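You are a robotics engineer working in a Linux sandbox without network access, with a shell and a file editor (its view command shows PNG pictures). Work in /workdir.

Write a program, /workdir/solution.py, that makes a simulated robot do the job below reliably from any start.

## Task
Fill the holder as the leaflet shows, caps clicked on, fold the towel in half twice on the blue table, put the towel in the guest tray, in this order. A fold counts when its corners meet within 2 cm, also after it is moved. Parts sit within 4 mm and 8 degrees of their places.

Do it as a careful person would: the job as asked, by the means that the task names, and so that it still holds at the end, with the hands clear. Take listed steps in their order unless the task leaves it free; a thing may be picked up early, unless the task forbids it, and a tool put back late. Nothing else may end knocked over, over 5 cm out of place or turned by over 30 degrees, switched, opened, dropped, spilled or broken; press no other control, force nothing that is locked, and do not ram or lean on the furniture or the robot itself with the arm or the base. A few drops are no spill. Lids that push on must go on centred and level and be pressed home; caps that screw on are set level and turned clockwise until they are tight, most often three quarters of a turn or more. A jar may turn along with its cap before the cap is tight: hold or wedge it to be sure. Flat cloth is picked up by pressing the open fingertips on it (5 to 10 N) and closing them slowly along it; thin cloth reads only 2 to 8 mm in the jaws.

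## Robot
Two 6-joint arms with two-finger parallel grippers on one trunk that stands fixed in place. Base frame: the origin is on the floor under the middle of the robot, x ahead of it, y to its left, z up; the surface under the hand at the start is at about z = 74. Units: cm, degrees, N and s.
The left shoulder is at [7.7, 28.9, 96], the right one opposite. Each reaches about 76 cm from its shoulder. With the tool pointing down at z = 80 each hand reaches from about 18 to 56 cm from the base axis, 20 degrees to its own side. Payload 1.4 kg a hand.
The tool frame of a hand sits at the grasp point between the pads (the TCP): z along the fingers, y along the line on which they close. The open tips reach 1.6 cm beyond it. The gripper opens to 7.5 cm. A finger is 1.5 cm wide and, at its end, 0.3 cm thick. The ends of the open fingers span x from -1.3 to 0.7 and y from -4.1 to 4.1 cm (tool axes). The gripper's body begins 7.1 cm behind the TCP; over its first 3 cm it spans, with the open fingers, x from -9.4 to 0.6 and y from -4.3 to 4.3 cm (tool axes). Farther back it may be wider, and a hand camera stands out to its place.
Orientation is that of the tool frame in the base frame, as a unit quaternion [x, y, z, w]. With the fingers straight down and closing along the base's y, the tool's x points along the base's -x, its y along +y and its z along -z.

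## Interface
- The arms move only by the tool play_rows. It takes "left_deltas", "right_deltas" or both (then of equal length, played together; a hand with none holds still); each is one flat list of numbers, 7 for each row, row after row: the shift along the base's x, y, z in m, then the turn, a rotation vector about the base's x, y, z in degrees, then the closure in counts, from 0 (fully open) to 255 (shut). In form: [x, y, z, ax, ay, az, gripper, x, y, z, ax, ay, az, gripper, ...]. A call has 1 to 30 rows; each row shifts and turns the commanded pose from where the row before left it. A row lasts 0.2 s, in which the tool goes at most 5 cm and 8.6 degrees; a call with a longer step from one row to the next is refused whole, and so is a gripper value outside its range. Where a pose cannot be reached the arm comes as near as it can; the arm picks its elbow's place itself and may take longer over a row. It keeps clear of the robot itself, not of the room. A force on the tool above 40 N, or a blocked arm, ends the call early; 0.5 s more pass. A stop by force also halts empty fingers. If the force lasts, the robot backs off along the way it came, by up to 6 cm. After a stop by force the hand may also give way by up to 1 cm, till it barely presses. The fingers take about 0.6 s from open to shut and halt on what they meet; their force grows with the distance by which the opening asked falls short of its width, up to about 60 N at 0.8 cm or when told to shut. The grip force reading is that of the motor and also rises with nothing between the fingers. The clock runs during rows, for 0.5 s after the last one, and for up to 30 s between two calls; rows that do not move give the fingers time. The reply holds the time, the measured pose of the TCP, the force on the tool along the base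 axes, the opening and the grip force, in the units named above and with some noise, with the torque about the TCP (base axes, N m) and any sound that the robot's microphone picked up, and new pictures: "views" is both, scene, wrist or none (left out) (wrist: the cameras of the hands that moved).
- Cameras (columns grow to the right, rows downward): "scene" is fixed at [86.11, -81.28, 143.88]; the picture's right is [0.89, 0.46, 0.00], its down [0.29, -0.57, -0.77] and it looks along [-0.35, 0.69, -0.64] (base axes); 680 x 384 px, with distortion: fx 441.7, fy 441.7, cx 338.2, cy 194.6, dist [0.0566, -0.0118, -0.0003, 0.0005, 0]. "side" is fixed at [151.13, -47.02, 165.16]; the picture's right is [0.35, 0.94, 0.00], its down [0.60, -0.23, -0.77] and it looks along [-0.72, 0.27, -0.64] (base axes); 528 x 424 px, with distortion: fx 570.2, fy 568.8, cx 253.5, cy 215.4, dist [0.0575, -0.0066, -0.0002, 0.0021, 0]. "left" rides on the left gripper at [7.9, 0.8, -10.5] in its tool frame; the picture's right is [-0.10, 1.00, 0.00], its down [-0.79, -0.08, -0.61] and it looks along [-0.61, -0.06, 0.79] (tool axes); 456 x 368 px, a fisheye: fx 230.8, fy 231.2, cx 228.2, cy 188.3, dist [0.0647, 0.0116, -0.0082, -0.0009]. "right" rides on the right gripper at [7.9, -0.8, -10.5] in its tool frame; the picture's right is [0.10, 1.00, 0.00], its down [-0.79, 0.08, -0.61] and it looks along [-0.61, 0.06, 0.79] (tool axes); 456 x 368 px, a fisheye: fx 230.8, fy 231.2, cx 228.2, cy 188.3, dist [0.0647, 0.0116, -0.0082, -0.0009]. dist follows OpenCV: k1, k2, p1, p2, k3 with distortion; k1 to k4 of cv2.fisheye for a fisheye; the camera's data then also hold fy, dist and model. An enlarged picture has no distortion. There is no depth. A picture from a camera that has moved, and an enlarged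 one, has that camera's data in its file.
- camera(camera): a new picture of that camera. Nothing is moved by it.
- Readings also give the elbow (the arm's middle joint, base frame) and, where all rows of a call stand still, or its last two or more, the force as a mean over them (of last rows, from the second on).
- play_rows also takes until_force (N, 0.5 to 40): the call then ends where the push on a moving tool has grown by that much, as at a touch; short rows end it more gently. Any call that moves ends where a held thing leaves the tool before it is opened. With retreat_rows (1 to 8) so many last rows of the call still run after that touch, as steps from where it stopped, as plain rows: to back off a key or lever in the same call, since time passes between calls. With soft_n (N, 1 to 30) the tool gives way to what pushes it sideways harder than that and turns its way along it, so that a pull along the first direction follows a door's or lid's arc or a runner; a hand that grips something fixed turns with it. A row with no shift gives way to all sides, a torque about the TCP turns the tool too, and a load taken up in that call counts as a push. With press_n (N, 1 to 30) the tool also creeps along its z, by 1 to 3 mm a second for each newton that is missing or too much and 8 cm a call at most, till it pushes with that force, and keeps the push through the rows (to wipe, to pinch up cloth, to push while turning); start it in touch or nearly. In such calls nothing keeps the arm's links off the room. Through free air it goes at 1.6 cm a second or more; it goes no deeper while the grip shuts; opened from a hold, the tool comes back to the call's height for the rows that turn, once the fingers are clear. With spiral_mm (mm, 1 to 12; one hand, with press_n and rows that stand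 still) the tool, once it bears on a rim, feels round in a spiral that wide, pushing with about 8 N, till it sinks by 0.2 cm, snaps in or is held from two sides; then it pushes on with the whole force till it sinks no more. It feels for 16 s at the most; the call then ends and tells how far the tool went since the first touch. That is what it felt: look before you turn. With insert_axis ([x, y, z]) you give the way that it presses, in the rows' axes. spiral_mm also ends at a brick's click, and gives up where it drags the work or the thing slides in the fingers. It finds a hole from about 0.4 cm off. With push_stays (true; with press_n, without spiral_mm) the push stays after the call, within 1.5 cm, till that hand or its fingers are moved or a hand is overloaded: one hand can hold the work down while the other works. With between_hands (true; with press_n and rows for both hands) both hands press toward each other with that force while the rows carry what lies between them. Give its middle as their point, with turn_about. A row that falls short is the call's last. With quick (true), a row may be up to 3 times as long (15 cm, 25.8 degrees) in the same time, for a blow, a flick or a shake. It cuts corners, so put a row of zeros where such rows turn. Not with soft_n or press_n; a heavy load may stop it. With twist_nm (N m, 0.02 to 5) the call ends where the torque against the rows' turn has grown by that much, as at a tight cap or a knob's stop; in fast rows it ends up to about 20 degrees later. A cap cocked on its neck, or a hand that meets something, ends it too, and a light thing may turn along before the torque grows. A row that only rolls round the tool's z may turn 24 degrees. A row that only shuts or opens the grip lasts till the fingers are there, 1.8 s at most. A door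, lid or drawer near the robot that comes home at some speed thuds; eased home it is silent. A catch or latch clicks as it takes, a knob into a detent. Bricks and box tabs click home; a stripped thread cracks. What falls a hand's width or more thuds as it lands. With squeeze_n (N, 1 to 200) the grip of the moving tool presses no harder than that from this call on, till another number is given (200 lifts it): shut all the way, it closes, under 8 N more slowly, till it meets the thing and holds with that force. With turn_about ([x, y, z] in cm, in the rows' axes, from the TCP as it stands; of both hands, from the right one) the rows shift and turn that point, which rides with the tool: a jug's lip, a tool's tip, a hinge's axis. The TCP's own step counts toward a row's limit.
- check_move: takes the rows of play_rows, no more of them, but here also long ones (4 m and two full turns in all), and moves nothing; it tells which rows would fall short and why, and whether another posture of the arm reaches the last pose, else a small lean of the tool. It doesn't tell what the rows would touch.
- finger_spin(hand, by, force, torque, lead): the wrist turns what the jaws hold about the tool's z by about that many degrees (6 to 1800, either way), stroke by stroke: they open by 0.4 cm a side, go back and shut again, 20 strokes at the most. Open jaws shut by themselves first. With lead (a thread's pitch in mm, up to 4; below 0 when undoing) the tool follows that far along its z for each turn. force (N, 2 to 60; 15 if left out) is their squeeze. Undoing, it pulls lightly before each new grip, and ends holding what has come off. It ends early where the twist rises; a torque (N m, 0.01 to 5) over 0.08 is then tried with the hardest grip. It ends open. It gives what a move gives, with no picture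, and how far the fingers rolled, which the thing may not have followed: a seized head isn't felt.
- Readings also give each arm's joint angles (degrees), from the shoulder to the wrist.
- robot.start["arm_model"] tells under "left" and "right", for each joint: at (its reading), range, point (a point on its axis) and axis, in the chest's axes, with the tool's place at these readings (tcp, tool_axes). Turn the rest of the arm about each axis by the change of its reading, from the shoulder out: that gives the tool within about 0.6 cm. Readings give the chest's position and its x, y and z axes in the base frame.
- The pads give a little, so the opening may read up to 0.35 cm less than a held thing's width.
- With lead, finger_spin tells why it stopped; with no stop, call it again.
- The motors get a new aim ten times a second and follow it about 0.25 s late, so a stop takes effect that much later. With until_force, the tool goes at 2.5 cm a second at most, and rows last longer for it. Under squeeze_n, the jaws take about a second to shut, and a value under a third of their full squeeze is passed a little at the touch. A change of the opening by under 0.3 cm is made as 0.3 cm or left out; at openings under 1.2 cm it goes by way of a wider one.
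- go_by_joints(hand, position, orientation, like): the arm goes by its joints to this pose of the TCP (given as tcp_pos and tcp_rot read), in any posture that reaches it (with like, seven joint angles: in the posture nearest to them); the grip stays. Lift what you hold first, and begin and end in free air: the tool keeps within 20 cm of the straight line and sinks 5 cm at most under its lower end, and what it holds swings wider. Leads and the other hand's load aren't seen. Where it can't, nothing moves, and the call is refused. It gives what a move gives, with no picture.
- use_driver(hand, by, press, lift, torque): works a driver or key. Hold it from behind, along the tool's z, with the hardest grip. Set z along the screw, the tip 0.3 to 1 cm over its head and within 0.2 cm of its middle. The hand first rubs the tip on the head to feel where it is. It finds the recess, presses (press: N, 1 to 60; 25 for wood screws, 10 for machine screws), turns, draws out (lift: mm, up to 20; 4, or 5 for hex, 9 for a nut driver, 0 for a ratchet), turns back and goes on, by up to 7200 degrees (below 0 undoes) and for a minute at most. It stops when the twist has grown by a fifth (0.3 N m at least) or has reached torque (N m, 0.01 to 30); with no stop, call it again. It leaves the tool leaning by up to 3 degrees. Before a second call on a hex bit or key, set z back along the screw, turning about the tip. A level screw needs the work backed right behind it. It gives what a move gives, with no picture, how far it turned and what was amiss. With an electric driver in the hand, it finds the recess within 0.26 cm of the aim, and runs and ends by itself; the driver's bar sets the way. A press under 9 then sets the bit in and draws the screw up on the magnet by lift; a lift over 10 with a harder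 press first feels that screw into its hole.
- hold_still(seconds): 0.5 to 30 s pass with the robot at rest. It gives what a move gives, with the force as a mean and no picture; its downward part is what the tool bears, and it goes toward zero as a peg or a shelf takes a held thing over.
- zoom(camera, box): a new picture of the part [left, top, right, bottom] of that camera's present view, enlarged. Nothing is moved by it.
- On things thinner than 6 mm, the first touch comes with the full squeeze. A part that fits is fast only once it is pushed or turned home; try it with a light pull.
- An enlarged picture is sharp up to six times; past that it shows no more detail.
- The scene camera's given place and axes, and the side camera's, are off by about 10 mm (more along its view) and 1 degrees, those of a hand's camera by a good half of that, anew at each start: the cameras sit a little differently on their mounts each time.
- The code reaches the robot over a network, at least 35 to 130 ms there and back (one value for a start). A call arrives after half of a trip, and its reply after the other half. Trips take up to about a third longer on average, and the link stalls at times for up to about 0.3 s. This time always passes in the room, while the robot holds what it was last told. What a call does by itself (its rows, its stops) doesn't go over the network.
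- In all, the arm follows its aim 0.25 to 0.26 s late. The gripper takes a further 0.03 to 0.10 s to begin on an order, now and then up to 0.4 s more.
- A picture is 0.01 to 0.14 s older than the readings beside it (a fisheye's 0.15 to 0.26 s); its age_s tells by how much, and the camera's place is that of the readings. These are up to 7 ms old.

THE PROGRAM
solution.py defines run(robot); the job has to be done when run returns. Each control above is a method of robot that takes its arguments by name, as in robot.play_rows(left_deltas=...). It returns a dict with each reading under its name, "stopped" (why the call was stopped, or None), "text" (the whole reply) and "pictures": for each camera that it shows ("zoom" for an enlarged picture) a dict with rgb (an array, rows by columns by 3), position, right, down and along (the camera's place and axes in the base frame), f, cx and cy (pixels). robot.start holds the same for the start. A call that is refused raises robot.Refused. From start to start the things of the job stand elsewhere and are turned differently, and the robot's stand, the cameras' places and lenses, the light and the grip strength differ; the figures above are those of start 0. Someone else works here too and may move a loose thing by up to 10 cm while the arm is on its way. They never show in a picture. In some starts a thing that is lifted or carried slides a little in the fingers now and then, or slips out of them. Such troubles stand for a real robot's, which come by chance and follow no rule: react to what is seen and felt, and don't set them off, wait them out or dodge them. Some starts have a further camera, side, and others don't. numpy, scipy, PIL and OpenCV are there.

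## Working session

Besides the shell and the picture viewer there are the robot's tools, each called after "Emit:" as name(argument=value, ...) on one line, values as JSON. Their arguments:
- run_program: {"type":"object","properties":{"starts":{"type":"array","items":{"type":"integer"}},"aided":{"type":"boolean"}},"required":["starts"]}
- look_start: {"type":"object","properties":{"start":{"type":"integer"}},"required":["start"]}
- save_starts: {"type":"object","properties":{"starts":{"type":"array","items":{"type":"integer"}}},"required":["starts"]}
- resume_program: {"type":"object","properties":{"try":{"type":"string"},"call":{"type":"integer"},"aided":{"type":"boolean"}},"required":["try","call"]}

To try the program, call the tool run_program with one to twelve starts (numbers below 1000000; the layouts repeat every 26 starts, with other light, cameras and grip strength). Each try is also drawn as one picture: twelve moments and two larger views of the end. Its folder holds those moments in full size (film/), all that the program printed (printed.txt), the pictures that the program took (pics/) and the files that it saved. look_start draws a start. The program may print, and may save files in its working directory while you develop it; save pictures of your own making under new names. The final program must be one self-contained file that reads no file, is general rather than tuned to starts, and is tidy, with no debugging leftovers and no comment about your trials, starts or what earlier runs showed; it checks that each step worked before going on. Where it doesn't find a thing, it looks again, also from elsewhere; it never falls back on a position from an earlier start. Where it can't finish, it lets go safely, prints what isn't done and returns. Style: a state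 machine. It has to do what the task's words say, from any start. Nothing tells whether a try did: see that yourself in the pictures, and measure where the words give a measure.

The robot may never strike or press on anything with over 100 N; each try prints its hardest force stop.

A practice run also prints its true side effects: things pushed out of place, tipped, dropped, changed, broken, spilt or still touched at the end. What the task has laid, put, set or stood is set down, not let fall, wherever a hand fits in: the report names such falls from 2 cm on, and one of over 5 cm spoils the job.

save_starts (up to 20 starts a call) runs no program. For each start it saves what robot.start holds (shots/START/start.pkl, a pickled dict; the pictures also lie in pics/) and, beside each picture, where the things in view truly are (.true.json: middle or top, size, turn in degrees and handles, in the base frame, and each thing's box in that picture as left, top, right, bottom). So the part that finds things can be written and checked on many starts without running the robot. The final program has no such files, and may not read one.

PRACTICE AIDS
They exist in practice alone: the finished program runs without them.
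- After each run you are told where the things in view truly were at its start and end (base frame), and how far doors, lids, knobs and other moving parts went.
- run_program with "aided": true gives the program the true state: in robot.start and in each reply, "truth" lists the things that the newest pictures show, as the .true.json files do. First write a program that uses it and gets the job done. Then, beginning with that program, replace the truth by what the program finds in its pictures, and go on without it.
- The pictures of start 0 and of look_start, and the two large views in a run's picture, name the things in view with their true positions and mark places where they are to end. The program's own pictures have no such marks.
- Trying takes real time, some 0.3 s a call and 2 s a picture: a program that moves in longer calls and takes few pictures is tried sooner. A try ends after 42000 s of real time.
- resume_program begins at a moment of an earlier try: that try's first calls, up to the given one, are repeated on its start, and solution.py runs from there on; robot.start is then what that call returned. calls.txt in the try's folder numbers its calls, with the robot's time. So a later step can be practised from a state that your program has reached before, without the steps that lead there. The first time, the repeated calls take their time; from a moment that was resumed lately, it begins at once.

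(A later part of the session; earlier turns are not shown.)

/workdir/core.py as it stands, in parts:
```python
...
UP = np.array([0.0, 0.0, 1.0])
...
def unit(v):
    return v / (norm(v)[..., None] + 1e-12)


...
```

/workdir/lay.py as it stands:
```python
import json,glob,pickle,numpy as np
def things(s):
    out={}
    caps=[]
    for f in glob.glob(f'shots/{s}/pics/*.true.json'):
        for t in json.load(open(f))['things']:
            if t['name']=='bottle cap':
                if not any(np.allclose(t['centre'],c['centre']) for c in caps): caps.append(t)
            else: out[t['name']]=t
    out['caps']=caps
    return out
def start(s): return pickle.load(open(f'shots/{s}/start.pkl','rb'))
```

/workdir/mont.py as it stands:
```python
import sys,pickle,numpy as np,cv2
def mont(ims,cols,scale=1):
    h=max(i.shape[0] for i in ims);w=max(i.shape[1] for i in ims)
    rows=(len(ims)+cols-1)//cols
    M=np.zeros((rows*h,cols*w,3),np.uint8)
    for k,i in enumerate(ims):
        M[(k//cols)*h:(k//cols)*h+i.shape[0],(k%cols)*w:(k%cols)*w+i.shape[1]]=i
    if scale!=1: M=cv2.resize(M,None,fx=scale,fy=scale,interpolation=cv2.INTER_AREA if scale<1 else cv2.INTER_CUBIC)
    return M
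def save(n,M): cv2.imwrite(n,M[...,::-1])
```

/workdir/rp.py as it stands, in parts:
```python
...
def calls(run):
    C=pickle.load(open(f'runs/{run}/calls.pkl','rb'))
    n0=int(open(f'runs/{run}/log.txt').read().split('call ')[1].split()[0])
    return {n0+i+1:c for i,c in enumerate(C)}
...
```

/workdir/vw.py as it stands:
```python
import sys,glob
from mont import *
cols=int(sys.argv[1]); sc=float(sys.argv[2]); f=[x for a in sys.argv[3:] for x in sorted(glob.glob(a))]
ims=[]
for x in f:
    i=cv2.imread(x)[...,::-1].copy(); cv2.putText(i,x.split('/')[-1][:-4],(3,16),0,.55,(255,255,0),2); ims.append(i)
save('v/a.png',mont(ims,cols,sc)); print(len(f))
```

```bash
cd /workdir && ./lw 060_start148 528 534 170; ./tl 060_start148 | cut -c1-420 | sed 's/| nip_hem ok op[^|]*//g'; python vw.py 6 .9 'runs/060_start148/t[0-9]*' 'runs/060_start149/t[0-9]*'
```

```text
528 t903 lay_out>release>release 6  l [33.63 62.02 77.14] F[ 0.8  0.3 -1. ] gap 2.98/0.1 r [43.17 28.1  78.3 ] F[-0.1 -0.2  0.7] gap 3.01/0.1 
529 t905 release>rise>line 7  l [33.57 60.75 84.14] F[ 0.2  0.5 -1.2] gap 2.98/0.1 
530 t907 release>rise>line 8  r [43.05 26.83 84.29] F[0.7 1.2 0.1] gap 3.01/0.0 
  ## released [[31.7, 62.3, 75.2], [44.0, 26.0, 75.3], [27.4, 23.1, 74.3], [48.3, 49.2, 74.3]] open 0.55 d03,12 21.1 16.9 01,23 38.3 33.4 02,13 39.4 23.6
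      release 
== view_towel call 530 real 2828
531 t908 park>rise>line 1  r [42.94 25.66 84.35] F[-1.  -2.4 -0.2] gap 3.01/0.1 
532 t915 park>travel 30  r [ 34.77 -50.04  99.78] F[ 1.1 -1.   0.3] gap 3.01/0.1 
533 t917 park>travel 10  r [ 20.17 -50.72 100.66] F[-0.9  0.9 -1.4] gap 3.01/0.1 
534 t918 rise>line 1  l [33.58 59.64 84.73] F[-0.6 -0.6 -0.6] gap 2.98/0.2 

### 060_start148
240 A232 open 0.22 [x c2 x c3 x* x] | L1 c0:1.4 0.81 
258 A412 open 0.42 [c2 x* x x* x*] | L1 c0:1.5 0.34 
276 A434 open 0.44 [c2 x* x x c0*] | L1 c0:4.6 0.25 | R2 c2:3.7 0.15 | stretch 44.4 z [88.3 74.7 86.1 74.3] 
317 A412 open 0.41 [x c2 x x* c0* c3] | L1 c0:7.3 0.34 | R2 c2:1.2 0.22 | stretch 44.0 z [93 80.4 101.8 89.3] 
354 A470 open 0.47 [x* c2 c0 x] | L2 c0:4.4 0.59 | R1 c1:1.0 0.43 | stretch 36.3 z [99.6 101.5 82.4 95.3] 
393 A399 open 0.39 [c2 c1* x* x x x] | L2 c0:1.7 0.25 | R2 c1:3.3 0.25 | stretch 39.3 z [94.4 100.5 80.3 90.7] 
432 A488 open 0.48 [c2* c1* x* x c3] | L2 c3:0.4 0.22 | R1 c2:2.1 0.31 | stretch 36.0 z [76.9 77 101.1 102.3] 
468 A761 open 0.76 [c1* x* x* x] | L1 c2:3.9 0.37 
485 A502 open 0.51 [x c0* x* x c2] | L1 c0:1.6 0.84 
502 A438 open 0.43 [c3* c1* x* c0] | L2 c0:1.1 0.9 | R1 c1:1.4 0.25 | stretch 36.4 z [102.6 100.4 75 102.9] 
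538 A567 open 0.55 [c2* x* c3 x x c0] | if _tm.time()-_T0>_CAP and name in(spread_out,search): raise RuntimeEr | RuntimeError: time cap 
21
```

View /workdir/v/a.png

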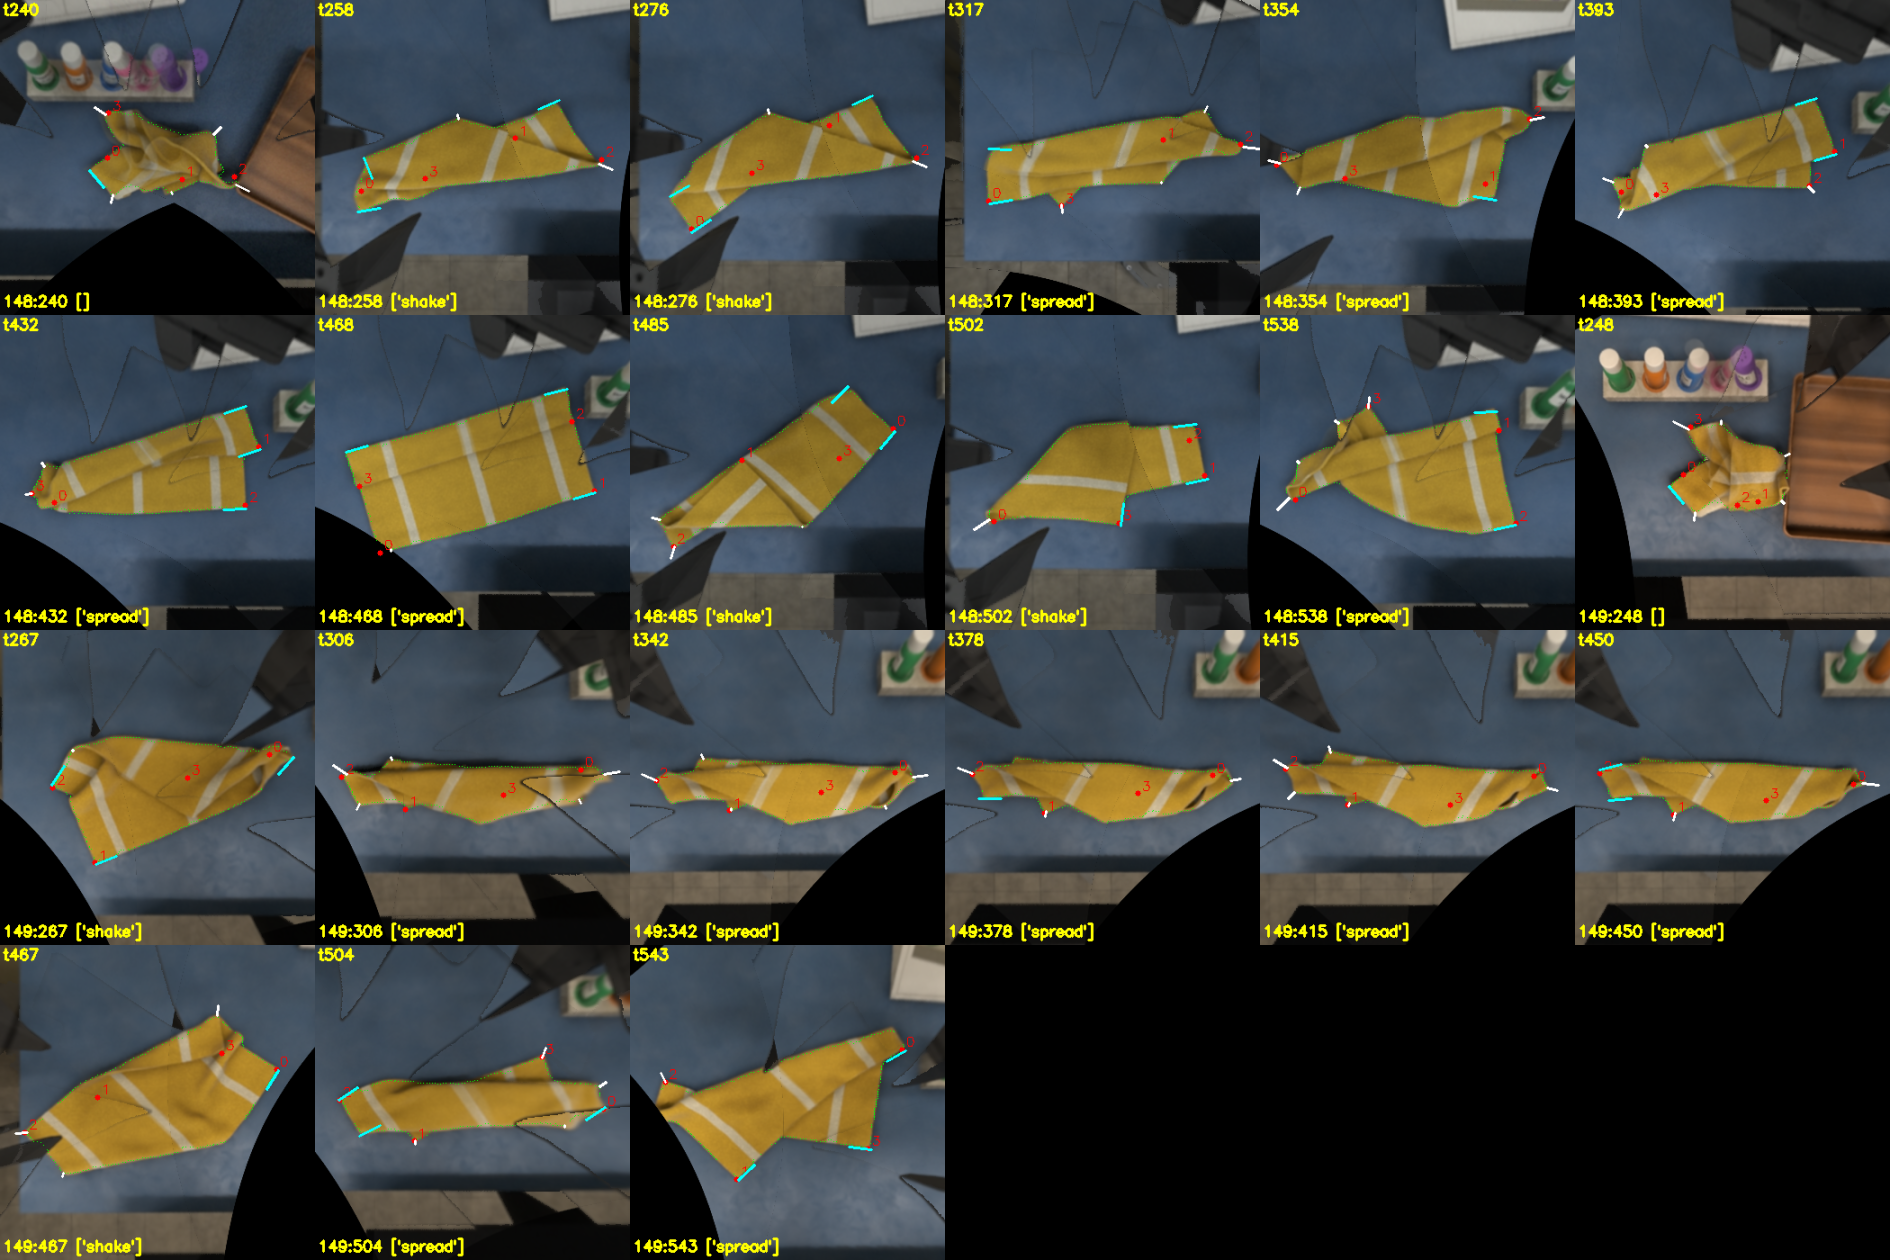

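```bash
cd /workdir && ./lw 060_start148 503 528 190 | cut -c1-200 | grep -v camera; cat > q9.py <<'E'
from rp import *
import re
A=[];B=[]
for r in sorted(glob.glob('runs/060*')):
    run=r[5:]; C=calls(run); N=sorted(C)
    for n in N:
        c=C[n]
        if c[0]=='play_rows' and c[1].get('press_n') and 'squeeze_n' not in c[1]:
            h='left' if 'left_deltas' in c[1] else 'right'; P=lambda m:np.array(C[m][2][h+'_tcp_pos']); S=lambda m:np.reshape(C[m][1].get(h+'_deltas',[0]*7),(-1,7))[:,:3].sum(0)*100
            m=next((m for m in N if m>n+1 and C[m][0]=='play_rows' and h+'_deltas' in C[m][1] and S(m)[2]>3),None)
            if m is None or C[m][2]['stopped']: continue
            d=unit(S(n)); F=lambda v:np.array([v@d,v@np.cross(UP,d),v[2]])
            a=F(P(m)-P(n)-S(m)); b=F(P(m)-P(n-3)-S(n-2)-S(n)-S(m)); st=''.join('S' if C[k][2]['stopped'] else '-' for k in (n-1,n,n+1))
            A.append((st,a,b))
for st in set(x[0] for x in A):
    a=np.array([np.r_[x[1],x[2]] for x in A if x[0]==st]); print(st,len(a),'mean',a.mean(0),'std',a.std(0))
print(C[n-0][2]['text'][:0]); print([C[k][2]['text'][:400] for k in N if C[k][1].get('press_n')][1])
E
python q9.py
```

```text
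503 t853 pinch>travel 11  l [23.56 67.34 86.45] F[-0.1 -2.3  0.4] gap 5.05/0.0 
505 t854 pinch>nip_hem>line 4  l [22.37 69.7  80.87] F[-0.9 -0.5  0.5] gap 5.05/0.1 
506 t856 nip_hem>approach 4  l [22.2  69.75 78.13] F[-0.9  0.3 -0.9] gap 5.05/0.1 
507 t857 pinch>nip_hem>line 3  l [22.24 69.81 76.81] F[0.4 0.7 0.6] gap 5.05/0.0 
508 t858 pinch>nip_hem>grip 3  l [22.23 69.83 76.74] F[-0.6 -1.4  4.9] gap 5.05/0.1 
509 t861 spread_out>pinch>nip_hem 10  l [23.35 69.28 76.34] F[-1.5  0.6  3.7] gap 0.9/7.5 
510 t867 spread_out>pinch>nip_hem 2  l [23.35 69.27 76.34] F[-2.   0.7  4.9] gap 0.9/6.9 
      nip_hem ## ok op 5.0 left gap 0.9 nip [ 7.1 -2.4  0.2] tilt 14 side 1 {0: [6.0, -2.3, 1.7]}
      pinch ## left layers 2 cost 3.3 c0:1.1 gap 0.9
511 t873 pinch>travel 30  r [54.2   4.07 93.36] F[-0.9  0.1  0.2] gap 3.47/0.1 
512 t876 pinch>travel 14  r [30.39 33.45 87.75] F[ 0.3 -0.6  0.5] gap 3.47/0.1 
514 t878 pinch>nip_hem>line 4  r [28.61 33.73 81.97] F[1.2 1.2 0.5] gap 3.47/0.0 
515 t879 nip_hem>approach 4  r [28.53 33.68 79.36] F[ 1.7  1.9 -0.8] gap 3.47/0.0 
516 t881 pinch>nip_hem>line 5  r [28.47 33.64 77.7 ] F[-1.2 -4.1  1.6] gap 3.47/0.5 
517 t882 pinch>nip_hem>grip 3  r [28.56 33.68 77.67] F[-0.9 -3.7  3.8] gap 3.47/0.0 
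518 t885 spread_out>pinch>nip_hem 10  r [29.68 34.6  77.21] F[-0.8 -2.3  2.2] gap 0.74/1.0 
519 t886 spread_out>pinch>nip_hem 2  r [29.96 34.91 77.62] F[-0.7 -0.8  0.2] gap 0.25/41.1 
      nip_hem ## ok op 3.5 right gap 0.25 nip [ 1.2 -2.5  0.8] tilt 45 side 1 {1: [-0.2, -2.4, 1.3], 2: [0.2, -8.0, 0.3]}
      pinch ## right layers 1 cost 8.8 c1:1.4 gap 0.25
520 t890 spread_out>sweep>sweep 19  l [ 16.62  53.34 103.45] F[0.6 0.5 0.5] gap 0.4/34.9 r [ 25.37  23.98 102.2 ] F[0.  2.7 1.4] gap 0.22/41.3 
521 t891 lay_out>stretch>widen 2  l [ 16.37  53.88 103.55] F[ 0.2 -0.8 -1.3] gap 0.4/34.9 r [ 25.68  23.22 102.23] F[-0.2  0.5  0. ] gap 0.22/40.9 
522 t892 lay_out>stretch>widen 2  l [ 16.19  54.54 103.51] F[ 0.2 -0.1  0.1] gap 0.4/35.3 r [ 25.84  22.54 102.22] F[ 0.1  0.7 -0.4] gap 0.22/41.8 
523 t893 lay_out>stretch>widen 2  l [ 15.94  55.26 103.48] F[ 1.1 -1.   0.6] gap 0.4/34.8 r [ 26.02  21.83 102.19] F[1.1 1.2 0.3] gap 0.22/41.6 
524 t894 lay_out>stretch>widen 2  l [ 15.73  55.71 103.5 ] F[ 0.3 -1.7 -1.2] gap 0.4/35.1 r [ 26.2   21.35 102.28] F[-0.4  2.  -0.1] gap 0.22/41.3 
525 t895 lay_out>stretch>widen 2  l [ 15.55  56.02 103.5 ] F[ 1.4 -2.8 -1.2] gap 0.4/35.4 r [ 26.16  20.82 102.57] F[ 0.6  1.4 -0.8] gap 0.22/41.3 
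      stretch ## 36.4 z [102.6 100.4  75.  102.9]
526 t896 lay_out>sweep>sweep 2  l [ 15.84  55.47 103.64] F[0.  0.6 0.2] gap 0.4/34.8 r [ 26.1   21.51 102.82] F[-0.5  0.9 -0.9] gap 0.22/41.2 
527 t901 lay_out>sweep>sweep 19  l [33.8  61.86 77.34] F[ 0.1 -0.2  0.7] gap 0.4/35.2 r [42.81 27.78 77.41] F[-2.3 -2.6  2. ] gap 0.22/41.0 
528 t903 lay_out>release>release 6  l [33.63 62.02 77.14] F[ 0.8  0.3 -1. ] gap 2.98/0.1 r [43.17 28.1  78.3 ] F[-0.1 -0.2  0.7] gap 3.01/0.1 
--- 118 mean [ 0.19 -0.01 -1.81  0.03  0.03 -2.06] std [0.96 1.43 2.12 0.73 1.34 2.11]
-S- 24 mean [ 0.02  0.03 -0.53 -0.14 -0.13 -0.28] std [0.28 0.26 0.36 0.61 0.83 0.3 ]

time_s: 393.8
left_tcp_pos: [34.79, -7.52, 76.61]
left_tcp_rot: [0.426, 0.884, -0.184, 0.064]
left_wrist_force: [0.8, -0.7, -0.1]
left_ft_torque: [-0.02, -0.01, 0.02]
left_finger_gap: 0.91
left_finger_force: 2.2
left_joint angles: [46.8, 52.5, 0.0, 79.0, 33.6, 73.0, -2.4]
left_elbow: [21.7, 13.32, 112.1]
right_tcp_pos: [19.89, -49.13, 100.28]
right_tcp_rot: [0.487, 0.866, -0.062, 0.095]
right_wris
```

```bash
cd /workdir && cat >> q9.py <<'E'
for x in A[:60:2]: print(*x)
print([C[k][2]['text'][620:] for k in N if C[k][1].get('press_n')][1])
E
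sed -i 's/A.append((st,a,b))/A.append((st,a,b,run[-3:],n,m-n,h[0],len(C[m][1][h+"_deltas"])\/\/7))/' q9.py; python q9.py | tail -42
```

```text
left_ft_torque: [-0.02, -0.01, 0.02]
left_finger_gap: 0.91
left_finger_force: 2.2
left_joint angles: [46.8, 52.5, 0.0, 79.0, 33.6, 73.0, -2.4]
left_elbow: [21.7, 13.32, 112.1]
right_tcp_pos: [19.89, -49.13, 100.28]
right_tcp_rot: [0.487, 0.866, -0.062, 0.095]
right_wris
--- [-0.03  0.34 -2.35] [-0.37  0.04 -2.32] 128 232 2 l 26
--- [-0.03 -1.13 -1.28] [-0.18  0.19 -3.09] 128 308 2 l 27
--- [ 0.46  1.17 -2.34] [ 0.26  0.13 -2.46] 128 334 2 r 24
--- [-0.87 -1.26 -2.4 ] [-0.32 -0.06 -2.46] 128 369 2 r 19
--- [-0.32 -0.73 -1.96] [-0.16  0.12 -1.96] 128 412 5 r 25
--- [-0.55  0.15 -1.11] [-0.13  0.24 -1.39] 128 490 4 r 12
--- [-0.06 -0.15 -0.26] [ 0.   -0.03 -0.55] 131 262 10 l 17
-S- [-0.08 -0.19 -0.3 ] [-0.24 -0.05 -0.42] 131 299 14 l 17
-S- [ 0.18 -0.06  0.  ] [-0.15  0.71 -0.16] 131 359 4 l 23
--- [ 0.31  0.84 -2.04] [ 0.01  0.21 -2.09] 134 270 2 l 17
--- [ 0.73 -0.46 -1.06] [ 0.14  0.02 -1.41] 134 304 11 l 21
--- [ 0.38  0.21 -0.93] [ 0.09 -0.21 -0.97] 134 341 11 l 24
--- [ 0.02 -0.8  -0.75] [-0.21 -0.69 -0.83] 134 382 15 l 14
--- [ 0.48 -0.57 -0.56] [-0.01 -0.14 -0.94] 134 442 4 l 22
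-S- [-0.26  0.3  -0.88] [ 0.15 -1.64 -0.2 ] 137 279 2 l 28
--- [ 0.56  1.1  -2.33] [ 0.16 -0.04 -2.84] 137 304 2 r 23
--- [ 1.1   1.05 -2.44] [ 0.12  0.25 -2.98] 137 340 3 r 2
--- [-0.6   1.08 -1.74] [ 0.03  0.12 -2.18] 137 371 2 r 21
--- [-1.26 -0.18 -1.49] [-0.25 -0.01 -2.01] 137 406 2 r 17
--- [-0.58  1.11 -2.48] [-0.06  0.18 -2.73] 137 448 2 r 25
--- [ 0.05 -0.4  -0.3 ] [ 0.17 -0.16 -0.51] 137 499 10 l 24
--- [ 1.2  -0.77 -2.23] [ 0.   -0.25 -2.25] 138 254 2 l 26
--- [-0.31 -0.11 -1.22] [-0.26 -0.12 -1.36] 138 279 3 r 3
--- [-0.48 -0.89 -2.22] [ 0.07 -0.08 -2.36] 138 317 10 l 18
-S- [-0.31 -0.32 -0.89] [-0.5   0.14 -0.67] 138 356 26 l 14
--- [ 0.3  -0.37 -1.82] [ 0.06  0.29 -1.86] 138 376 6 r 14
-S- [ 0.06 -0.42 -0.34] [-0.41  0.6  -0.12] 138 429 2 r 17
--- [-0.98  0.64 -1.76] [-0.13 -0.2  -1.37] 138 464 2 r 21
--- [-0.79 -0.6  -2.01] [-0.24  0.13 -2.23] 138 515 10 l 15
--- [-0.42 -0.54 -1.73] [-0.24 -0.13 -2.05] 138 554 12 l 13
s allow a turn about the tool's z of: [120.0, -120.0]
chest position: [-0.0, 0.03, 96.01]
chest axes: [[1.0, 0.0, 0.0], [0.0, 1.0, 0.0], [0.0, 0.0, 1.0]]
stopped in row 10 (left hand): the held thing left the tool; the commanded pose is now the measured one
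```

```bash
cd /workdir; grep -n "press_n" src/*.py; grep -n "def strain" -A14 src/a_geometry.py; ./lw 060_start148 459 468 150; grep -B4 "holds the" runs/060_start1{37,44,46}/log.txt | cut -d- -f2- | cut -c1-170; for r in 059_start107; do grep -E "nip_hem 10|sweep>sweep" runs/$r/log.txt | sed "s/{'press_n.*1\]}//"| cut -c1-190; done
```

```text
src/e_arm.py:59:                arm.follow(np.array(part[start:start + 30], float), reply['stopped'] or '', 'press_n' in options)
src/i_folding.py:54:    press = dict(press_n=6, insert_axis=[0, 0, -1])
170:    def strain(self, angles, point, force):
171-        """How far the joints must be commanded past these angles to push on a point with this force."""
172-        links = self.links(angles)
173-        torques = (np.cross(point - place(links)[:6], force) * self.joint_axes(links)).sum(-1) / 100
174-        return torques / self.STIFFNESS
175-
176-    def solve(self, pose):
177-        """Joint angles for tool poses, and how many cm farther the arm could stretch."""
178-        wrist = place(pose @ shift(-self.TCP)) - self.base
179-        yaw = azimuth(wrist)
180-        m = turn(2, -yaw) @ pose @ FINGERS_DOWN
181-        swing = -np.arcsin(np.clip(m[..., 1, 2], -1, 1))
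182-        pitch = np.arctan2(m[..., 0, 2], m[..., 2, 2])
183-        roll = np.arctan2(m[..., 1, 0], m[..., 1, 1])
184-        out = norm(wrist[..., :2]) - 2 + 7.4 * np.sin(pitch)
459 t760 release>rise>line 7  l [33.38 62.25 84.45] F[ 0.2  0.4 -0.1] gap 3.01/0.1 
460 t762 release>rise>line 8  r [42.38 26.72 84.63] F[ 1.   2.8 -0.7] gap 2.94/0.0 
  ## released [[20.2, 58.8, 74.3], [31.2, 20.7, 74.6], [43.5, 24.7, 75.0], [32.0, 62.4, 75.6]] open 0.76 d03,12 12.3 12.9 01,23 39.7 39.4 02,13 41.3 4
      release 
== view_towel call 460 real 2314
461 t763 park>rise>line 1  r [41.97 25.47 84.73] F[ 0.8  2.  -0.1] gap 2.94/0.1 
462 t770 park>travel 30  r [ 34.24 -49.73  99.99] F[ 1.5 -0.6  0.9] gap 2.94/0.0 
463 t772 park>travel 10  r [ 20.02 -50.75 100.57] F[0.3 0.4 0. ] gap 2.94/0.0 
464 t773 rise>line 1  l [33.31 62.06 84.67] F[0.1 0.4 0.5] gap 3.01/0.1 
465 t776 look_at>travel 10  l [35.95 49.68 89.33] F[0.2 0.9 0.9] gap 7.47/0.1 
466 camera left look_at>look
467 t778 look_at>travel 6  l [36.67 32.05 89.32] F[ 0.2 -0.1 -0.4] gap 7.47/0.0 
468 camera left look_at>look
  ## view area 761 views 2 -> fold_lengthwise [[20.2, 58.8, 74.3], [31.2, 20.7, 74.6], [43.5, 24.7, 75.0], [32.0, 62.4, 75.6]] open 0.76 d03,12 12.3 1
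  ## tips [('c1:0.3', 0.91, 0.31, 1.0), ('c2:5.6', 0.95, 0.29, 1.0), ('c3:6.2', 0.86, 0.3, 1.0), ('c0:2.0', 0.69, 0.38, 0.0)]
== fold_lengthwise call 468 real 2328
== spread_out call 468 real 2329
== shake_out call 468 real 2329
344 t567 pinch>nip_hem>grip 1  r [49.84  1.1  76.89] F[0.5 0.5 1.8] gap 4.98/0.0 
      nip_hem ## MISS1 op 5.0 right gap 4.98 nip [ 6.2 -4.   1.1] tilt 33 side -1 {2: [5.6, -5.6, 1.1]}
345 t568 pinch>nip_hem>line 3  r [50.02  0.1  77.21] F[0.6 0.2 0.9] gap 5.01/0.0 
346 t569 nip_hem>approach 4  r [50.21  0.29 76.27] F[-3.4 -1.7  4.9] gap 4.98/0.0 
runs/060_start137/log.txt:   TROUBLE something holds the right arm back
-
359 t600 pinch>nip_hem>grip 1  l [39.4  23.92 78.24] F[ 0.1  0.5 -0.2] gap 3.5/0.1 
      nip_hem ## MISS1 op 3.5 left gap 3.5 nip [ 0.1 -2.8  2.7] tilt 12 side 1 {1: [-0.9, -6.6, 0.5]}
360 t601 pinch>nip_hem>line 2  l [38.95 24.13 78.22] F[ 2.2  0.  -1.7] gap 3.5/0.1 
361 t602 nip_hem>approach 4  l [38.87 24.07 75.9 ] F[-0.1  0.4  0.3] gap 3.5/0.1 
runs/060_start144/log.txt:   TROUBLE something holds the left arm back
-
422 t725 pinch>travel>line 2  l [38.35  8.22 86.28] F[ 0.1 -0.1  0.3] gap 3.55/0.1  left hand out of reach, approached as far as the arm can: row 1 (row 1: the arm would 
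423 camera left spread_out>pinch>look
424 t726 pinch>nip_hem>line 4  l [37.5   6.56 80.3 ] F[-0.2  1.   0.3] gap 3.55/0.1 
425 t728 nip_hem>approach 4  l [37.36  6.53 77.57] F[ 0.7 -0.3 -0.1] gap 3.55/0.0 
runs/060_start146/log.txt:   TROUBLE something holds the left arm back
403 t724 fold_lengthwise>fold_lengthwise>nip_hem 10  l [32.93 16.03 76.  ] F[ 0.9 -0.7  0.8] gap 0.8/0.2 
411 t740 fold_lengthwise>fold_lengthwise>nip_hem 10  r [ 33.25 -18.9   75.83] F[-0.7 -0.3  1.5] gap 0.84/0.2 
417 t746 fold_lengthwise>sweep>sweep 15  l [ 28.78  25.84 102.66] F[-0.9 -1.5 -1.1] gap 0.25/40.9 r [ 29.36  -9.34 103.41] F[ 0.2 -0.8 -1.5] gap 0.23/59.7 
422 t754 follow>sweep>sweep 22  l [38.78 26.66 83.46] F[ 1.2 -0.2 -0.3] gap 0.25/39.9 r [ 39.64 -10.01  84.16] F[ 0.8  1.5 -0.9] gap 0.23/60.0 
427 t757 follow>sweep>sweep 9  l [30.9  25.81 80.02] F[ 0.6 -0.9  1.3] gap 0.25/40.5 r [ 33.13 -10.51  80.7 ] F[0.  0.6 0.2] gap 0.23/60.0 
432 t759 follow>sweep>sweep 5  l [31.2  25.67 77.59] F[ 0.  -1.2  0.4] gap 0.25/39.7 r [ 32.51 -10.69  77.64] F[-1.4  0.   0.4] gap 0.23/59.9 
503 t882 main>fold_lengthwise>nip_hem 10  l [30.94 25.53 76.13] F[-2.1 -0.9  7.5] gap 0.86/9.0 
511 t902 main>fold_lengthwise>nip_hem 10  r [ 31.72 -10.27  76.1 ] F[-1.9  0.6  7.2] gap 1.16/0.1 
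515 t912 fold_lengthwise>sweep>sweep 14  l [ 29.3   25.58 102.89] F[ 0.2  0.2 -0.3] gap 0.3/46.4 r [ 29.1   -9.09 102.91] F[ 0.2  0.1 -0.2] gap 0.29/11.5 
520 t919 follow>sweep>sweep 22  l [39.61 26.54 83.75] F[ 1.  -0.3 -0.6] gap 0.3/46.6 r [39.59 -9.73 83.87] F[0.5 1.  0.6] gap 0.29/11.9 
525 t925 follow>sweep>sweep 20  l [ 29.33  26.21 102.85] F[ 0.4  0.5 -0.6] gap 0.3/46.7 r [ 29.32  -9.87 102.99] F[ 0.5 -0.2  0.1] gap 0.29/11.4 
```

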